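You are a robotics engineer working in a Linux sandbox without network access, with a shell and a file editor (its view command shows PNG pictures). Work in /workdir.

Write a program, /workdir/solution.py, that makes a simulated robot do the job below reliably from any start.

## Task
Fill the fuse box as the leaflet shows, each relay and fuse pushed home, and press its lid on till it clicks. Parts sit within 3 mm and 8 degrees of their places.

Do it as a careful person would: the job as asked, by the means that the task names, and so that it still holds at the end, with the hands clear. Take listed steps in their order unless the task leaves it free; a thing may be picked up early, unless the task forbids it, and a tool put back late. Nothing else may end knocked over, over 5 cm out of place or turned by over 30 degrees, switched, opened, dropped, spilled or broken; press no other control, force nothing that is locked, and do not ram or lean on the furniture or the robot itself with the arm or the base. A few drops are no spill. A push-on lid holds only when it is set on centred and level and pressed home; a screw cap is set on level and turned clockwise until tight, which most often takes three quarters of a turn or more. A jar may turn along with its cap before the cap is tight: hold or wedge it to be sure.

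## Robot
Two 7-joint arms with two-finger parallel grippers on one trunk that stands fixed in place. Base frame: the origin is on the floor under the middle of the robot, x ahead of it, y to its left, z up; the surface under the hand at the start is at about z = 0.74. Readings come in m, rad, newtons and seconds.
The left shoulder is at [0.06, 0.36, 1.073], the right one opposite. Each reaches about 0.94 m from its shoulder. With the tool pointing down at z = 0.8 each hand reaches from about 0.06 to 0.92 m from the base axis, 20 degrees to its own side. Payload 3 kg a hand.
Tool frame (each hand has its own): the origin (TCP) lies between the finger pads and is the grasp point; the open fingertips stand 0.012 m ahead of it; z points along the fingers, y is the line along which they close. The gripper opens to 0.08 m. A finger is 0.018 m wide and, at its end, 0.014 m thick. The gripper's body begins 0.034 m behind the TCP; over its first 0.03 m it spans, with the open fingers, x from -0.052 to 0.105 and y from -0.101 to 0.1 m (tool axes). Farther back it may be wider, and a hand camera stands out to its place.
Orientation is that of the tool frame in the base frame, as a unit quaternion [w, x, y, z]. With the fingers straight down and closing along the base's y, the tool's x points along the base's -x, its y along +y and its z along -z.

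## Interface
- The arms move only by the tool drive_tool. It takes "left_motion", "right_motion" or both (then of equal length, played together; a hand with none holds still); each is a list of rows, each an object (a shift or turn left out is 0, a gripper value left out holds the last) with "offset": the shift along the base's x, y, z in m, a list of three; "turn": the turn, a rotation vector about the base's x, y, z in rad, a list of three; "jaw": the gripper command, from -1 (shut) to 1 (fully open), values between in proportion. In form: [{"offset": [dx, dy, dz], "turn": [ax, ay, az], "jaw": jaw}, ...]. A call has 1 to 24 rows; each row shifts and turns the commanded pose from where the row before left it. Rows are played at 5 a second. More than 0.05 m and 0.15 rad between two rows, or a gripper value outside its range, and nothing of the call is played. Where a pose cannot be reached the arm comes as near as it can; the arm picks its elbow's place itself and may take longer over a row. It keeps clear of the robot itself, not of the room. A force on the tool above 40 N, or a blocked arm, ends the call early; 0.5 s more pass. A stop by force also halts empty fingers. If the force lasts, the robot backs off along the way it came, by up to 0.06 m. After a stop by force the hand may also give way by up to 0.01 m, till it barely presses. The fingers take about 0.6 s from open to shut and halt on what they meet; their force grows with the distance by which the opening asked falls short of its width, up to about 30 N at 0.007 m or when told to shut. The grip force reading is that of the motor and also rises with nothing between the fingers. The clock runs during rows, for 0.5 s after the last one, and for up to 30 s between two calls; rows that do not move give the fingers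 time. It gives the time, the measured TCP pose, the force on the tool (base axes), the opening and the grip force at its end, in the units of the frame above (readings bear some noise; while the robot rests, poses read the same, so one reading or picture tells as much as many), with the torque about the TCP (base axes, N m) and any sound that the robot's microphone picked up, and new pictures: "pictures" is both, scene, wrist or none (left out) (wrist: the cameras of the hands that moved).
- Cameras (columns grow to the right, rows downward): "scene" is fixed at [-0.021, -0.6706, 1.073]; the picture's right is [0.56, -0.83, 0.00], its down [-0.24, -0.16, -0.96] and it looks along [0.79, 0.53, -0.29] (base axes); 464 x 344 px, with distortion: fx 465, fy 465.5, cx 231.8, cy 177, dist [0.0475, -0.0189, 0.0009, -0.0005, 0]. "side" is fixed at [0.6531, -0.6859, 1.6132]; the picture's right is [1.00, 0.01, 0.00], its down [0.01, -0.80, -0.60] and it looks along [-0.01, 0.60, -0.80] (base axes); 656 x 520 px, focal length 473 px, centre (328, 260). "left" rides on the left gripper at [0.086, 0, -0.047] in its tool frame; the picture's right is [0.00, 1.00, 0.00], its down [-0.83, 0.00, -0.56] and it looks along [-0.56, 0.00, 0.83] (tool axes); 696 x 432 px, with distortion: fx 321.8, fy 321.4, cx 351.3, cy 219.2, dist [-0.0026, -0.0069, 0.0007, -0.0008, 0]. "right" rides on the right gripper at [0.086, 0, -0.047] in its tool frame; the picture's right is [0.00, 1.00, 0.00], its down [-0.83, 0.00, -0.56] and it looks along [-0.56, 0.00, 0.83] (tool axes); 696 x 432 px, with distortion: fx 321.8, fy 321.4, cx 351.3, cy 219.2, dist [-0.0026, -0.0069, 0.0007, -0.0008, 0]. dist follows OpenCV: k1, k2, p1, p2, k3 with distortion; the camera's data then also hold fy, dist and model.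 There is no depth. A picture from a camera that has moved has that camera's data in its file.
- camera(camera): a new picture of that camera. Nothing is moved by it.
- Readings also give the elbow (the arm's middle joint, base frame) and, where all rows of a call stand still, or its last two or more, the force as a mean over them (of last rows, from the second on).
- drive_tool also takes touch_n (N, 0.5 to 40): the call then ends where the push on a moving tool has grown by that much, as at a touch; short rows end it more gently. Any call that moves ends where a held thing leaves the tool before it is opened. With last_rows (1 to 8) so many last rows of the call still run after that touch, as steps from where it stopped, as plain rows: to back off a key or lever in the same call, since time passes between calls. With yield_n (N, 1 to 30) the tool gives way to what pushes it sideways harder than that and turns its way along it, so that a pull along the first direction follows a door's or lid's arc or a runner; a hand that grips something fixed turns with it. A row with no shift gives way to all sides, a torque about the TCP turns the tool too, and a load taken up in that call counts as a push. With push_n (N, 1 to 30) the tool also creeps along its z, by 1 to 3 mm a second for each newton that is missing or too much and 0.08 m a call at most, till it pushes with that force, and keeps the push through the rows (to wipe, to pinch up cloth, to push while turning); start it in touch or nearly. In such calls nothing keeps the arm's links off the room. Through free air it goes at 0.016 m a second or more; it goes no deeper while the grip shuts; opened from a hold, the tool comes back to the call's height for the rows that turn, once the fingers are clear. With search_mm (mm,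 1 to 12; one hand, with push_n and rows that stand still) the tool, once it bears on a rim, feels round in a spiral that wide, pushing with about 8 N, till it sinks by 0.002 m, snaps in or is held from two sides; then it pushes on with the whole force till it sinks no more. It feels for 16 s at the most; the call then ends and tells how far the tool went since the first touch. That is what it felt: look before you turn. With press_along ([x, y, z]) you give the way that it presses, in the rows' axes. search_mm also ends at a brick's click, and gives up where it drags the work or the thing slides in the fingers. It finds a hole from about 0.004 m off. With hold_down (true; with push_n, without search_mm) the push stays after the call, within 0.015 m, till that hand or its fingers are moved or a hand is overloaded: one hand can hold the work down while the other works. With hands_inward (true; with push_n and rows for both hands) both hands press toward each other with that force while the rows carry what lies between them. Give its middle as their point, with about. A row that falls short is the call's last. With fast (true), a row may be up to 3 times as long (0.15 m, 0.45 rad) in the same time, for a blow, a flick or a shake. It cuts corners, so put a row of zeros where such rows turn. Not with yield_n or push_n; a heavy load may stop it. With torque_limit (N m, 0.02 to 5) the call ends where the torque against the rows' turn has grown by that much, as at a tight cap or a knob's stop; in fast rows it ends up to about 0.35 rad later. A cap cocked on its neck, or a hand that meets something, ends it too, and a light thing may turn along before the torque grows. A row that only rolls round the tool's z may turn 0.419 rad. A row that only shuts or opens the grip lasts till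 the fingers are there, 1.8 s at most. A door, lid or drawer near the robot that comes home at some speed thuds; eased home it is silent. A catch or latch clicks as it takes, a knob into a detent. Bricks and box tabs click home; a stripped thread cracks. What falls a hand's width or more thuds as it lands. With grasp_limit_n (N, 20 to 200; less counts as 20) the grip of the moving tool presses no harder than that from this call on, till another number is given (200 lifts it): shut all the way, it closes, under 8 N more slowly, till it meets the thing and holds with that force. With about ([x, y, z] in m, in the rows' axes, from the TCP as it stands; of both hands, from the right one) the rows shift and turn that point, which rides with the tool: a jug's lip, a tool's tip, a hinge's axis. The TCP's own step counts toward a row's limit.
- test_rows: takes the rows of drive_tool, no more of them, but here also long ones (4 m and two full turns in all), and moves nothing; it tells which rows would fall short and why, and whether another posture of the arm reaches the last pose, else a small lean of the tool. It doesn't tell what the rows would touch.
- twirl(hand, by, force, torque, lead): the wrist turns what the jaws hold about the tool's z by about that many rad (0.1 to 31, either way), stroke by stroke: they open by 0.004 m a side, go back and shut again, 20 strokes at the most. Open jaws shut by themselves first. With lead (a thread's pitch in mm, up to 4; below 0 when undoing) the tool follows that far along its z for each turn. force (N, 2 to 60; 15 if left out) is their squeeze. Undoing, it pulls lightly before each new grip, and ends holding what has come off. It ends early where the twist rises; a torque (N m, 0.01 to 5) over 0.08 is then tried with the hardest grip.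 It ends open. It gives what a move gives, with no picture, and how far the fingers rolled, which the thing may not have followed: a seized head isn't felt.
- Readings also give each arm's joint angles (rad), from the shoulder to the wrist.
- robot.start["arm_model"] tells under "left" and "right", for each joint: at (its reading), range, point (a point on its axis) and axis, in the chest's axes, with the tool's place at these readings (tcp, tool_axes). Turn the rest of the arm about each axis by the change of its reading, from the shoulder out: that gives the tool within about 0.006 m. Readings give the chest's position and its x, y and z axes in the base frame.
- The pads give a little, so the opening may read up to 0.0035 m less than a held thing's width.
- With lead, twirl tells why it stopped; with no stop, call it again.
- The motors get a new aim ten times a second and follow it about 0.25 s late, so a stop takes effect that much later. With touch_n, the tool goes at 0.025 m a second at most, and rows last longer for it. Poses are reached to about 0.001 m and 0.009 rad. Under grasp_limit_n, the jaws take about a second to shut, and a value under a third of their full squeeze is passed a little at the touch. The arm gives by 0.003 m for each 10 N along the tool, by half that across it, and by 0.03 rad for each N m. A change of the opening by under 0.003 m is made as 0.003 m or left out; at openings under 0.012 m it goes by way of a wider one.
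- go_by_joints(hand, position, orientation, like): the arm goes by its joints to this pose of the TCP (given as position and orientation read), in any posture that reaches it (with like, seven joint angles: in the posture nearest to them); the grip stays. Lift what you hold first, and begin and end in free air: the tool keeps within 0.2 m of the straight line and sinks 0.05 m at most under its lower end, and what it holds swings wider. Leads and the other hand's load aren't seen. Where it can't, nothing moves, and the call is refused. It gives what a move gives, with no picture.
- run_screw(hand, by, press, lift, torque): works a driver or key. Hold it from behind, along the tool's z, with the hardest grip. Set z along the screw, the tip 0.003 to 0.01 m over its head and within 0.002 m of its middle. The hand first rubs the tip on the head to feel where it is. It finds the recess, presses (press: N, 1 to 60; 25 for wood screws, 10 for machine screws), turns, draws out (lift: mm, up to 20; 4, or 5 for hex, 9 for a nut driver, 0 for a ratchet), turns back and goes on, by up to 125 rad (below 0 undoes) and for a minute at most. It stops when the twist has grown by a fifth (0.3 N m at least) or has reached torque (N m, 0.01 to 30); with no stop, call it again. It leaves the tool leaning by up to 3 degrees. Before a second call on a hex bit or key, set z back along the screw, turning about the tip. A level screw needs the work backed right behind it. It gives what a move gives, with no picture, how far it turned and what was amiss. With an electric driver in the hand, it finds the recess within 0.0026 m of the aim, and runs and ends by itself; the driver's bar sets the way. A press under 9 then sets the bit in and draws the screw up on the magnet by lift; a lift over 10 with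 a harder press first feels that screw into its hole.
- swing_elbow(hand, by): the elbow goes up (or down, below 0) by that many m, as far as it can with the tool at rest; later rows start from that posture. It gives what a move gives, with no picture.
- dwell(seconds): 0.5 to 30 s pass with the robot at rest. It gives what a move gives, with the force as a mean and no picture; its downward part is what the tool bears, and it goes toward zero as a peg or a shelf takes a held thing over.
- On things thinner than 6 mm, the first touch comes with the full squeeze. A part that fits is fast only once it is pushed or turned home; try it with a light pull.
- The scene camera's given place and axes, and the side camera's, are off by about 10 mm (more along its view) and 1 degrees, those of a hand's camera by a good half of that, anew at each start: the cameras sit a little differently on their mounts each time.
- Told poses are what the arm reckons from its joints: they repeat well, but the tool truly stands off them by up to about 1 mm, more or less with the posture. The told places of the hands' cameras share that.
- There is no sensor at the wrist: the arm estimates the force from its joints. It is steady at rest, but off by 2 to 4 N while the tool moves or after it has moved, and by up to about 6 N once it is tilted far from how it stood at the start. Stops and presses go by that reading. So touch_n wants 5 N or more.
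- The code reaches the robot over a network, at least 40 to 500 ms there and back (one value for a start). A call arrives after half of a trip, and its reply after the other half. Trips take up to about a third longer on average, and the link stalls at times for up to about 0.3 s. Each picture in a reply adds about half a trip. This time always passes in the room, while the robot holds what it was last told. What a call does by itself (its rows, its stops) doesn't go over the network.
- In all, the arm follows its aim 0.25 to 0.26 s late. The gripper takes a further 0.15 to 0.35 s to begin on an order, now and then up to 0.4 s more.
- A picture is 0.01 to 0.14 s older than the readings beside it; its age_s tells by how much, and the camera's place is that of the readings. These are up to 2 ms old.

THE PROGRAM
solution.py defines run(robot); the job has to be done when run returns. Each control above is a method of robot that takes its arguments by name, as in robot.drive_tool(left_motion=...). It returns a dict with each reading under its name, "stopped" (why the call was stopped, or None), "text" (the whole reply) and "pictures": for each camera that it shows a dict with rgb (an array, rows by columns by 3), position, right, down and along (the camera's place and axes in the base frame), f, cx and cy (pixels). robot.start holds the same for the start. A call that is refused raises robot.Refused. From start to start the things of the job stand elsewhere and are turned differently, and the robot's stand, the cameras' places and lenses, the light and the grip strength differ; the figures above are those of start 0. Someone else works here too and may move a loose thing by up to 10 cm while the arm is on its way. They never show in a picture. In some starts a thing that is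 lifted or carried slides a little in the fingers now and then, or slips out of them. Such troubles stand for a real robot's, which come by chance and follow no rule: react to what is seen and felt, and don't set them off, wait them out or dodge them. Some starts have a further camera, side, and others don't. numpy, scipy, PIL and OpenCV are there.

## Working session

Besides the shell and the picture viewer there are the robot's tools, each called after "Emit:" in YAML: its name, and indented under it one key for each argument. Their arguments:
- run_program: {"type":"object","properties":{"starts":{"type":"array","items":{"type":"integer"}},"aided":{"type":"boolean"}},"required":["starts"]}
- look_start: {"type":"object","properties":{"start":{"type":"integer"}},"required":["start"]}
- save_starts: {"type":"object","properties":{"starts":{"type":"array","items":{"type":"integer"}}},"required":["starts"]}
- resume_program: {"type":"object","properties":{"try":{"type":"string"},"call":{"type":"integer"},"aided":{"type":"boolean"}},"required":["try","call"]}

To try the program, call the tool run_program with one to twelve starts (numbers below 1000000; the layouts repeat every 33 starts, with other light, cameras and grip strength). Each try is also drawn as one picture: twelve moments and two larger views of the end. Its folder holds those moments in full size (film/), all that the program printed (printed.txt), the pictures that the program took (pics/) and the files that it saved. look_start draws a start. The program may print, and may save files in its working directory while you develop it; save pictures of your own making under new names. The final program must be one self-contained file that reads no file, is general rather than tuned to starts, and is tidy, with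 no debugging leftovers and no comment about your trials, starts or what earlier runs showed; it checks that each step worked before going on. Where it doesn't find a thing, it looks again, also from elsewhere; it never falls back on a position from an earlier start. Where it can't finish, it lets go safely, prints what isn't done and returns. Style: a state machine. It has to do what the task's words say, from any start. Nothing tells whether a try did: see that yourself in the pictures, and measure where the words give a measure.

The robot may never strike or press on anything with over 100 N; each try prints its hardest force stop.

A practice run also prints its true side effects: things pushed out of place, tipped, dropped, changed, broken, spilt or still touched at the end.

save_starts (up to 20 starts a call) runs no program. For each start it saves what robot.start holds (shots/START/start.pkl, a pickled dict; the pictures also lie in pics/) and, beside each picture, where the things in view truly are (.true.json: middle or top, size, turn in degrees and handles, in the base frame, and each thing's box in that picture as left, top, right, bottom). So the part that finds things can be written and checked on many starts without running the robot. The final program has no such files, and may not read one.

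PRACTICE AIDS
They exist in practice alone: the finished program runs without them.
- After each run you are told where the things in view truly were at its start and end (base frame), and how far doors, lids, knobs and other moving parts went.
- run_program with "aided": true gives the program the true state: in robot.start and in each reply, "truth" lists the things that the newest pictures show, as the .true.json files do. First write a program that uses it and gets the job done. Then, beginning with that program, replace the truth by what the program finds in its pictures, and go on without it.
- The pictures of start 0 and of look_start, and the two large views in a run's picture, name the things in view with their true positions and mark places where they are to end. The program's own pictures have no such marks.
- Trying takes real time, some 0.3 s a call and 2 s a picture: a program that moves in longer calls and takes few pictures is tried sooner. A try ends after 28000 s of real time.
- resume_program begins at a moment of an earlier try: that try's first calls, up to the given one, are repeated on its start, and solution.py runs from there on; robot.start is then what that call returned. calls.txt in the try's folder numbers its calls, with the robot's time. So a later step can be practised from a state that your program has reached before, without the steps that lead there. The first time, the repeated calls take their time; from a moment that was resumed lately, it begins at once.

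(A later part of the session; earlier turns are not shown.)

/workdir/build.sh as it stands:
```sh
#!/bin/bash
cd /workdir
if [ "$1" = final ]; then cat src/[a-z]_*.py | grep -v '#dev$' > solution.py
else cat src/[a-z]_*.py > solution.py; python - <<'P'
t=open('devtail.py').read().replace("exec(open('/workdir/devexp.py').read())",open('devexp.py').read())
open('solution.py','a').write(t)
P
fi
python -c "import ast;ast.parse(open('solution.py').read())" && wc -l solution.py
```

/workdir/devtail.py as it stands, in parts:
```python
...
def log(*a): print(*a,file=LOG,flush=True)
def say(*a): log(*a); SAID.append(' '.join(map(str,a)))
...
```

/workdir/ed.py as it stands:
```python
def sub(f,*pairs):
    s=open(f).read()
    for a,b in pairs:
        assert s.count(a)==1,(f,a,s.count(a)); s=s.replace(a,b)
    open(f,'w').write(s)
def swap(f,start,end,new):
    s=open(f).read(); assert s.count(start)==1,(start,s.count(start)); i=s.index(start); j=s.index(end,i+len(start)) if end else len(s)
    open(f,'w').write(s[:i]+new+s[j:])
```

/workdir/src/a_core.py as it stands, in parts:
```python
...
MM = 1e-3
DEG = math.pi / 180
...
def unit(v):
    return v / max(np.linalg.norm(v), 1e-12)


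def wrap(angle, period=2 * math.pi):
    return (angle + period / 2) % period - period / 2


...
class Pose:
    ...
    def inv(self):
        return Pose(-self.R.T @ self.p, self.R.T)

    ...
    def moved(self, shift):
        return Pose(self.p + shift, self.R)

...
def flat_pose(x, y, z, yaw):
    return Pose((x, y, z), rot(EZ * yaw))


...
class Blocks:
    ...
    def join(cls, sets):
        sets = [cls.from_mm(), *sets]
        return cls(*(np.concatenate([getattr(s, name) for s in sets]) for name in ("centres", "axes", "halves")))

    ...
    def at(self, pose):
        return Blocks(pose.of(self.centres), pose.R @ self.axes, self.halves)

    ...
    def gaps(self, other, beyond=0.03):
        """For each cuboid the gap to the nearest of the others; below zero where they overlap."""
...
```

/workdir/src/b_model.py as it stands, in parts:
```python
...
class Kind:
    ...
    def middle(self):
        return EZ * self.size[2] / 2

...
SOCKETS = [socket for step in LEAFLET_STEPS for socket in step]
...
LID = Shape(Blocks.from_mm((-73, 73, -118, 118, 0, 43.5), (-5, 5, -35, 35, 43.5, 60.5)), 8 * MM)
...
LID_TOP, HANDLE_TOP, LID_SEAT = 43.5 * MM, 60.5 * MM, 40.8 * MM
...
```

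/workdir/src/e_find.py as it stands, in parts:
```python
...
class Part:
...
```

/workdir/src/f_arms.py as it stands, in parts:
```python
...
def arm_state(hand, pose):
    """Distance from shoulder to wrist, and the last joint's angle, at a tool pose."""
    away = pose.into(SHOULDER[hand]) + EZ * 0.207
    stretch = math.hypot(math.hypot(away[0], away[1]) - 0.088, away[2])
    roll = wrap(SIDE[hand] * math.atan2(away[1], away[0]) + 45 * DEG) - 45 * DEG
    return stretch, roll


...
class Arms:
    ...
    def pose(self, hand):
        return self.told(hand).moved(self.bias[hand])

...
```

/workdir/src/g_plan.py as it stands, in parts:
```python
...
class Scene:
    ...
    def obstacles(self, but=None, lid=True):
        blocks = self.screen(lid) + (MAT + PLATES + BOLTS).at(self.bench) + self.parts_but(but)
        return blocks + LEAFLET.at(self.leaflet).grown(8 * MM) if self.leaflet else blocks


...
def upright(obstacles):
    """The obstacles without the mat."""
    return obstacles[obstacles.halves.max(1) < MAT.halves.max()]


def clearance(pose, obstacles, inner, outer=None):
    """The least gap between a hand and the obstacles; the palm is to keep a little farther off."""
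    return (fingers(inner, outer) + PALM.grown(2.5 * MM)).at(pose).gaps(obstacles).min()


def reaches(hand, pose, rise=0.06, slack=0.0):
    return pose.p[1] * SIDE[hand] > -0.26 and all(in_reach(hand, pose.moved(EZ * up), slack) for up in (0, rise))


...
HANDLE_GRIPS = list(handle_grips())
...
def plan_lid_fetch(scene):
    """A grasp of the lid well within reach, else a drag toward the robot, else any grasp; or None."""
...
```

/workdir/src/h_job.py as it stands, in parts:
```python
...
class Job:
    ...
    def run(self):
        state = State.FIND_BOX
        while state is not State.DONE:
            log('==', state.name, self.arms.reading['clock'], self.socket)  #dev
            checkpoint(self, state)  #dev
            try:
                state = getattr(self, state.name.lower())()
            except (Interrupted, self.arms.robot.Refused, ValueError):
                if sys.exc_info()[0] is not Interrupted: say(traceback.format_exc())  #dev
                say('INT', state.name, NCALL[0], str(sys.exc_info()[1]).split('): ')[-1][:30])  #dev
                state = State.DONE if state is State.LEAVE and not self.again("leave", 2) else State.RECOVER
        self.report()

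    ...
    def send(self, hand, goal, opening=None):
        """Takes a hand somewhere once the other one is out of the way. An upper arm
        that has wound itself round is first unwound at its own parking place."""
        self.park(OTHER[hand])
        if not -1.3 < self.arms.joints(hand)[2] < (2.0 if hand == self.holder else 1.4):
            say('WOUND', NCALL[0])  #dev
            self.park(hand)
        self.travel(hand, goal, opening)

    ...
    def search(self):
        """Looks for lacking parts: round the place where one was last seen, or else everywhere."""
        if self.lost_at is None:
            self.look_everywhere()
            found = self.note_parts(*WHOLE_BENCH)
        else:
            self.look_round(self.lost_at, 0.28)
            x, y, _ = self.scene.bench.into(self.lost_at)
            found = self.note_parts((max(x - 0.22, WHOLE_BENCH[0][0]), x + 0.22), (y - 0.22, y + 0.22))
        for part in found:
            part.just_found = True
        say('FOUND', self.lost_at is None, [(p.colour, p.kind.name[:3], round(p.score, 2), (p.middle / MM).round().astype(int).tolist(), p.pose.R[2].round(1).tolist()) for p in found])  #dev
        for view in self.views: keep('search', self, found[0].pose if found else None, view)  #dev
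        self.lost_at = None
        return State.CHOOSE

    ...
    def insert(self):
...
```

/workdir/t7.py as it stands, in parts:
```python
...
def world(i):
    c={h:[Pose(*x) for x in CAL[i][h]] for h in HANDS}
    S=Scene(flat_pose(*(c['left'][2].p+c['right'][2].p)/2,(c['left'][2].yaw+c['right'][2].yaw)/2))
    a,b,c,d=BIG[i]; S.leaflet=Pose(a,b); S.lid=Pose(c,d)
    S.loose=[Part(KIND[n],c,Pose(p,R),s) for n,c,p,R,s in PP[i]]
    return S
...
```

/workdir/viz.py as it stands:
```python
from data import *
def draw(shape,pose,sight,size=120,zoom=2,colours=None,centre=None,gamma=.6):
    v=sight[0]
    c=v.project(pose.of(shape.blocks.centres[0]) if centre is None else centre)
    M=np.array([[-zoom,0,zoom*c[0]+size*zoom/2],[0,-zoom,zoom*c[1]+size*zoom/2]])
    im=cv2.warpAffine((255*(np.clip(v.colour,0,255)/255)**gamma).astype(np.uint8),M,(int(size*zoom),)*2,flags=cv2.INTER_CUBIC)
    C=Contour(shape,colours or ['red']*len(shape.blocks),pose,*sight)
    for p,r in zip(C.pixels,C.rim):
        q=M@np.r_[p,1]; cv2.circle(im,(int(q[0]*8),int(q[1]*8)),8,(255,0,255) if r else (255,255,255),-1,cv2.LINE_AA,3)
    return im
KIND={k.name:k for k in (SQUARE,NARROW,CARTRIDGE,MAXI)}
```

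```bash
cd /workdir && cat > t22.py <<'E'
from t7 import *
def sim(k):
    rng=np.random.default_rng(k); i=k%33; S=world(i); S.loose=[]
    for so in SOCKETS: S.seated[so]=Part(so.kind,so.colour,S.deck@so.place,1)
    if k>=33:
        O=upright(S.obstacles(lid=False))
        while True:
            lid=flat_pose(S.lid.p[0]+rng.uniform(-.08,.08),S.lid.p[1]+rng.uniform(-.08,.08),S.floor,rng.uniform(-3.14,3.14))
            if LID.blocks.at(lid).gaps(O).min()>0.002: break
        S.lid=lid
    out=['%d deck %s lid %s %.0f'%(k,(S.deck.p[:2]*1e3).round(),(S.lid.p[:2]*1e3).round(),wrap(S.lid.yaw,math.pi)/DEG)]; t0=time.time()
    for n in range(8):
        g=plan_lid_fetch(S)
        if g is None: out.append('NONE'); break
        if g.width:
            gr=S.lid.inv()@g.pose
            out.append('w%.0f p%.0f a%.0f s%.3f r%.0f'%(g.width/MM,math.asin(g.pose.R[2,0])/DEG,gr.p[1]/MM,arm_state(g.hand,g.pose)[0],arm_state(g.hand,g.pose)[1]/DEG)); break
        d=1.1*(g.end.p-g.pose.p); S.lid=S.lid.moved(d-unit(d)*0.012); out.append('drag%s c%.0f'%((d[:2]*1e3).round(),g.cost-20))
    print('; '.join(out),'%.0fs'%(time.time()-t0),flush=True)
from multiprocessing import Pool
Pool(2).map(sim,range(int(sys.argv[1]),int(sys.argv[2])),1)
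E
export OMP_NUM_THREADS=1 OPENBLAS_NUM_THREADS=1; time python t22.py 0 33
```

```text
0 deck [635. -51.] lid [ 933. -347.] -71; drag[-99.  -6.] c0; w10 p-8 a0 s0.676 r-19 0s
2 deck [635. -50.] lid [ 858. -326.] -9; w70 p-12 a0 s0.676 r12 0s
3 deck [584. -50.] lid [ 858. -372.] -83; w10 p-12 a0 s0.675 r-8 0s
4 deck [635. -50.] lid [ 865. -261.] 83; w10 p16 a23 s0.656 r-164 0s
5 deck [585. -50.] lid [ 808. -299.] -71; w10 p0 a0 s0.665 r-14 0s
6 deck [585.   0.] lid [ 887. -248.] 85; w10 p24 a0 s0.682 r-163 0s
7 deck [585.  50.] lid [ 833. -246.] 36; w10 p8 a0 s0.684 r-114 0s
8 deck [635. 100.] lid [ 898. -203.] 74; w10 p-24 a23 s0.684 r34 0s
1 deck [635. 100.] lid [ 931. -182.] 41; drag[-99. -48.] c2; w10 p-16 a0 s0.684 r65 0s
9 deck [635. -50.] lid [ 944. -380.] -48; drag[-129.  -27.] c1; w10 p0 a0 s0.683 r-45 0s
11 deck [ 586. -100.] lid [ 855. -432.] -20; w70 p-12 a0 s0.676 r16 0s
12 deck [ 585. -100.] lid [ 824. -421.] 67; w10 p0 a0 s0.682 r-162 0s
13 deck [585. -50.] lid [ 843. -396.] -78; w10 p-8 a0 s0.673 r-15 0s
14 deck [585.   0.] lid [ 850. -333.] -9; w70 p-8 a0 s0.679 r11 0s
15 deck [586.  50.] lid [ 839. -156.] 85; w10 p12 a0 s0.684 r-159 0s
16 deck [635.  -0.] lid [ 899. -336.] -77; w10 p-20 a-12 s0.684 r-14 0s
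17 deck [685.  50.] lid [ 866. -287.] -2; w70 p-16 a0 s0.675 r8 0s
10 deck [685. -51.] lid [ 957. -312.] -67; drag[-67. -88.] c3; w10 p-24 a-12 s0.679 r-31 0s
19 deck [585. -50.] lid [ 858. -418.] -86; w10 p-12 a0 s0.677 r-9 0s
20 deck [585. 100.] lid [ 841. -216.] 81; w10 p8 a0 s0.685 r-159 0s
18 deck [ 685. -100.] lid [ 934. -363.] 7; drag[-98. -12.] c2; w70 p-8 a0 s0.677 r-8 0s
21 deck [ 685. -100.] lid [ 958. -390.] 18; drag[-108.   56.] c2; w70 p-12 a0 s0.680 r-18 0s
23 deck [585.  50.] lid [ 849. -286.] -50; w10 p-12 a0 s0.676 r-38 0s
22 deck [685.  50.] lid [ 955. -283.] -26; drag[-121.   -8.] c2; w10 p-12 a0 s0.685 r-63 0s
25 deck [635. -50.] lid [ 843. -366.] 21; w10 p12 a0 s0.684 r-107 0s
26 deck [635. 101.] lid [ 867. -235.] -11; w70 p-16 a0 s0.684 r23 0s
27 deck [ 585. -100.] lid [ 882. -427.] 60; w10 p20 a0 s0.685 r-150 0s
28 deck [635.   0.] lid [ 885. -332.] -34; w70 p-24 a0 s0.684 r44 0s
29 deck [585.  50.] lid [ 789. -262.] 87; w10 p0 a0 s0.651 r-169 0s
30 deck [ 585. -100.] lid [ 863. -413.] 76; w10 p12 a0 s0.682 r-168 0s
31 deck [585. -50.] lid [ 826. -353.] 23; w10 p0 a0 s0.681 r-113 0s
24 deck [ 635. -100.] lid [ 915. -438.] -45; drag[-99.  -0.] c1; w10 p-4 a0 s0.679 r-52 0s
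32 deck [585.  50.] lid [ 810. -338.] 89; w70 p8 a0 s0.665 r90 0s
real	0m1.237s
user	0m1.494s
sys	0m0.145s
```

```bash
cd /workdir && export OMP_NUM_THREADS=1 OPENBLAS_NUM_THREADS=1; cat > /tmp/d.py <<'E'
import sys; sys.path.insert(0,'/workdir')
from t7 import *
S=world(32); S.loose=[]; O=S.obstacles(lid=False); print(S.lid.p,S.lid.yaw/DEG,S.leaflet.p,S.leaflet.yaw/DEG)
for grip in HANDLE_GRIPS[:4]:
    t=S.lid@grip; print(arm_state('right',t),reaches('right',t,.1,.02),clearance(t,O+LID.blocks[:1].at(S.lid),.01,.03),[ (reaches('right',g,.07,.02),arm_state('right',g),clearance(g,O,.01,.03)) for g in (S.bench @ flat_pose(0, 0, LID_SEAT, turn) @ grip for turn in (0, math.pi))])
E
python /tmp/d.py; python t22.py 33 330 > /tmp/o.txt; grep -c . /tmp/o.txt; grep -E "NONE|drag.*drag" /tmp/o.txt | cut -c1-200 | head -30
```

```text
[ 0.81  -0.338  0.742] -91.21384019518334 [0.825 0.174 0.741] -3.0169470902971116
(0.6660073980763481, 0.05104918408163517) True -0.0022979657486060373 [(True, (0.5785204054151353, -0.9074945068057096), np.float64(0.03)), (False, (0.5785204054151354, 2.234098146784084), np.float64(0.03))]
(0.6660073980763482, -3.090543469508158) True -0.0022979657486060096 [(False, (0.5785204054151354, 2.234098146784084), np.float64(0.03)), (True, (0.5785204054151353, -0.9074945068057092), np.float64(0.03))]
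(0.6800013900561926, 0.0499099307398958) True -0.002371580700737397 [(True, (0.5874213013153136, -0.8897478928597611), np.float64(0.03)), (False, (0.5699896723927055, 2.213410115556652), np.float64(0.03))]
(0.6525059049753973, 0.05250291080439817) True -0.0022495673076570744 [(True, (0.5699896723927055, -0.9281825380331412), np.float64(0.03)), (False, (0.5874213013153137, 2.251844760730033), np.float64(0.03))]
297
182 deck [685.  50.] lid [ 942. -354.] -85; drag[-65.  12.] c0; drag[14. 30.] c3; w10 p-24 a0 s0.684 r-3 1s
274 deck [685. -51.] lid [1033. -356.] -14; NONE 5s
```

```bash
cd /workdir && cat > /tmp/e3.py <<'E'
import sys; sys.path.insert(0,'/workdir')
from ed import *
sub('src/h_job.py',("say('FOUND', self.lost_at is None, [(p.colour, p.kind.name[:3], round(p.score, 2), (p.middle / MM).round().astype(int).tolist(), p.pose.R[2].round(1).tolist()) for p in found])",
"(log if len(found) == 1 and found[0].score > 0.66 and found[0].middle[2] < 0.762 else say)('FOUND', NCALL[0], self.lost_at is None, [(p.colour, p.kind.name[:3], round(float(p.score), 2), (p.middle / MM).round().astype(int).tolist(), p.pose.R[2].round(1).tolist()) for p in found])"),
("say('WOUND'","log('WOUND'"),
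("if sys.exc_info()[0] is not Interrupted: say","if not issubclass(sys.exc_info()[0], Interrupted): say"),
("str(sys.exc_info()[1]).split('): ')[-1][:30])","str(sys.exc_info()[1]).split('): ')[-1][:18].replace('the held thing lef', 'slip') or 'short')"))
E
python /tmp/e3.py && ./build.sh && cat kv.py | head -40; grep -n -E "FOUND False \[\]" -B22 runs/016_start17/log.txt | cut -c1-170
```

```text
2168 solution.py
from viz import *
def kept(run):
    out=[]
    with open(f'runs/{run}/kept.pkl','rb') as f:
        while True:
            try: d=pickle.load(f)
            except EOFError: break
            v=View.__new__(View); v.__dict__.update(d['view'])
            for k in('tool','pose','told'): setattr(v,k,Pose(*getattr(v,k)))
            d['view']=v; d['pose']=d['pose'] and Pose(*d['pose']); d['deck']=Pose(*d['deck']); d['kind']=KIND.get(d['kind']); out.append(d)
    return out
def show_held(d,size=200,zoom=1.3,pose=None):
    v=d['view']; k=d['kind']; P=v.tool@(pose or d['pose'])
    im=draw(k.shape,P,(v,fingers(v.opening+1.5*MM).at(v.tool)),size,zoom,k.colours(d['colour']),centre=P.p+P.R[:,2]*.005)
    cv2.putText(im,'%d %s'%(d['call'],d['tag']),(3,12),0,.4,(255,255,0)); return im
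if __name__=='__main__':
    K=[d for d in kept(sys.argv[1]) if d['tag'] in sys.argv[2].split(',')]
    K=K[slice(*[int(a) if a else None for a in sys.argv[3].split(':')])]
    save('a',grid([show_held(d) for d in K],int(sys.argv[4]) if len(sys.argv)>4 else 5))
1191-      #919 r 13 t1636 [652.3 -376.8 813.8] F [0.100 -0.100 0.400] w46.2 q [-0.0, 0.5, -0.0, 2.1, 0.0, 0.6, 1.3]  
1192-seen 0.88 [-0.399 0.218 0.0] [0.0 0.0 1.486] [0.645 -0.377 0.744]
1193-== PICK 1636.1 orange maxi fuse (socket at -44, -90 mm)
1194-grasp right False 4.0 0.034 0.046 [0.0 -0.0 0.0]
1195-      #921 r 1 t1637 [651.4 -376.8 799.0] F [-2.0 0.200 1.200] w46.2 q [-0.0, 0.6, -0.0, 2.0, 0.0, 0.5, 1.2]  
1196-      #922 r 1 t1638 [651.5 -376.7 780.7] F [-2.5 0.900 0.900] w46.2 q [-0.0, 0.6, -0.0, 2.0, 0.0, 0.5, 1.2]  
1197-      #923 r 1 t1639 [651.2 -375.2 780.3] F [-2.6 0.600 0.200] w46.2 q [-0.0, 0.6, -0.0, 2.0, 0.0, 0.5, 1.2]  
1198-      #924 r 9 t1641 [651.2 -375.5 755.3] F [-1.5 0.0 0.600] w46.2 q [-0.0, 0.7, -0.0, 2.0, 0.0, 0.5, 1.2]  
1199-descend [-0.297 -0.108 1.291] None
1200-      #925 r 1 t1643 [651.3 -375.4 756.8] F [-2.9 -0.200 4.6] w21.8 q [-0.0, 0.7, -0.0, 2.0, 0.0, 0.5, 1.2]  
1201-      #926 r 4 t1644 [651.1 -375.4 814.9] F [-0.700 -0.300 -1.7] w21.8 q [0.0, 0.5, -0.0, 2.1, 0.0, 0.6, 1.2]  
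1202-== PUT_DOWN 1644.3 orange maxi fuse (socket at -44, -90 mm)
1203-      #927 r 5 t1646 [489.3 -241.2 816.0] F [-2.1 -0.200 0.500] w20.6 q [0.2, 0.2, 0.1, 2.6, -0.1, 0.3, 1.2]  
1204-      #928 r 2 t1647 [490.0 -241.2 770.7] F [-1.100 0.400 0.400] w20.6 q [0.2, 0.4, 0.1, 2.5, -0.1, 0.2, 1.3]  
1205-      #929 r 6 t1649 [490.3 -240.8 757.1] F [-0.800 0.0 0.900] w20.6 q [0.2, 0.4, 0.1, 2.5, -0.1, 0.2, 1.3] stopped in row 6 (right hand): the force on the tool chan
1206-put [0.490 -0.240 0.755] [0.238 -0.759 1.8] stopped in row 6 (right hand): the force on the tool changed by as much as was asked; the commanded pose now lies on the 
1207-      #930 r 1 t1650 [490.3 -240.8 757.1] F [-0.800 -0.100 0.500] w31.5 q [0.2, 0.4, 0.1, 2.5, -0.1, 0.2, 1.3]  
1208-      #931 r 2 t1652 [490.1 -240.4 816.9] F [-0.900 1.6 0.500] w31.5 q [0.2, 0.2, 0.1, 2.6, -0.1, 0.3, 1.3]  
1209-== SEARCH 1651.7 orange maxi fuse (socket at -44, -90 mm)
1210-      #932 r 8 t1654 [487.4 -244.0 954.8] F [-0.900 -1.100 -0.900] w80.1 q [0.0, -0.0, 0.2, 2.4, 0.1, 1.0, 0.2]  
1211-      #934 r 10 t1657 [479.9 -259.2 954.0] F [-3.4 -0.700 -1.6] w80.1 q [0.1, -0.1, 0.2, 2.5, -0.2, 0.8, -0.8]  
1212-      #936 r 16 t1660 [460.9 -219.9 952.5] F [-0.500 0.500 -0.200] w80.1 q [-0.0, -0.2, 0.3, 2.6, 0.2, 0.8, 1.0]  
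1213:FOUND False []
```

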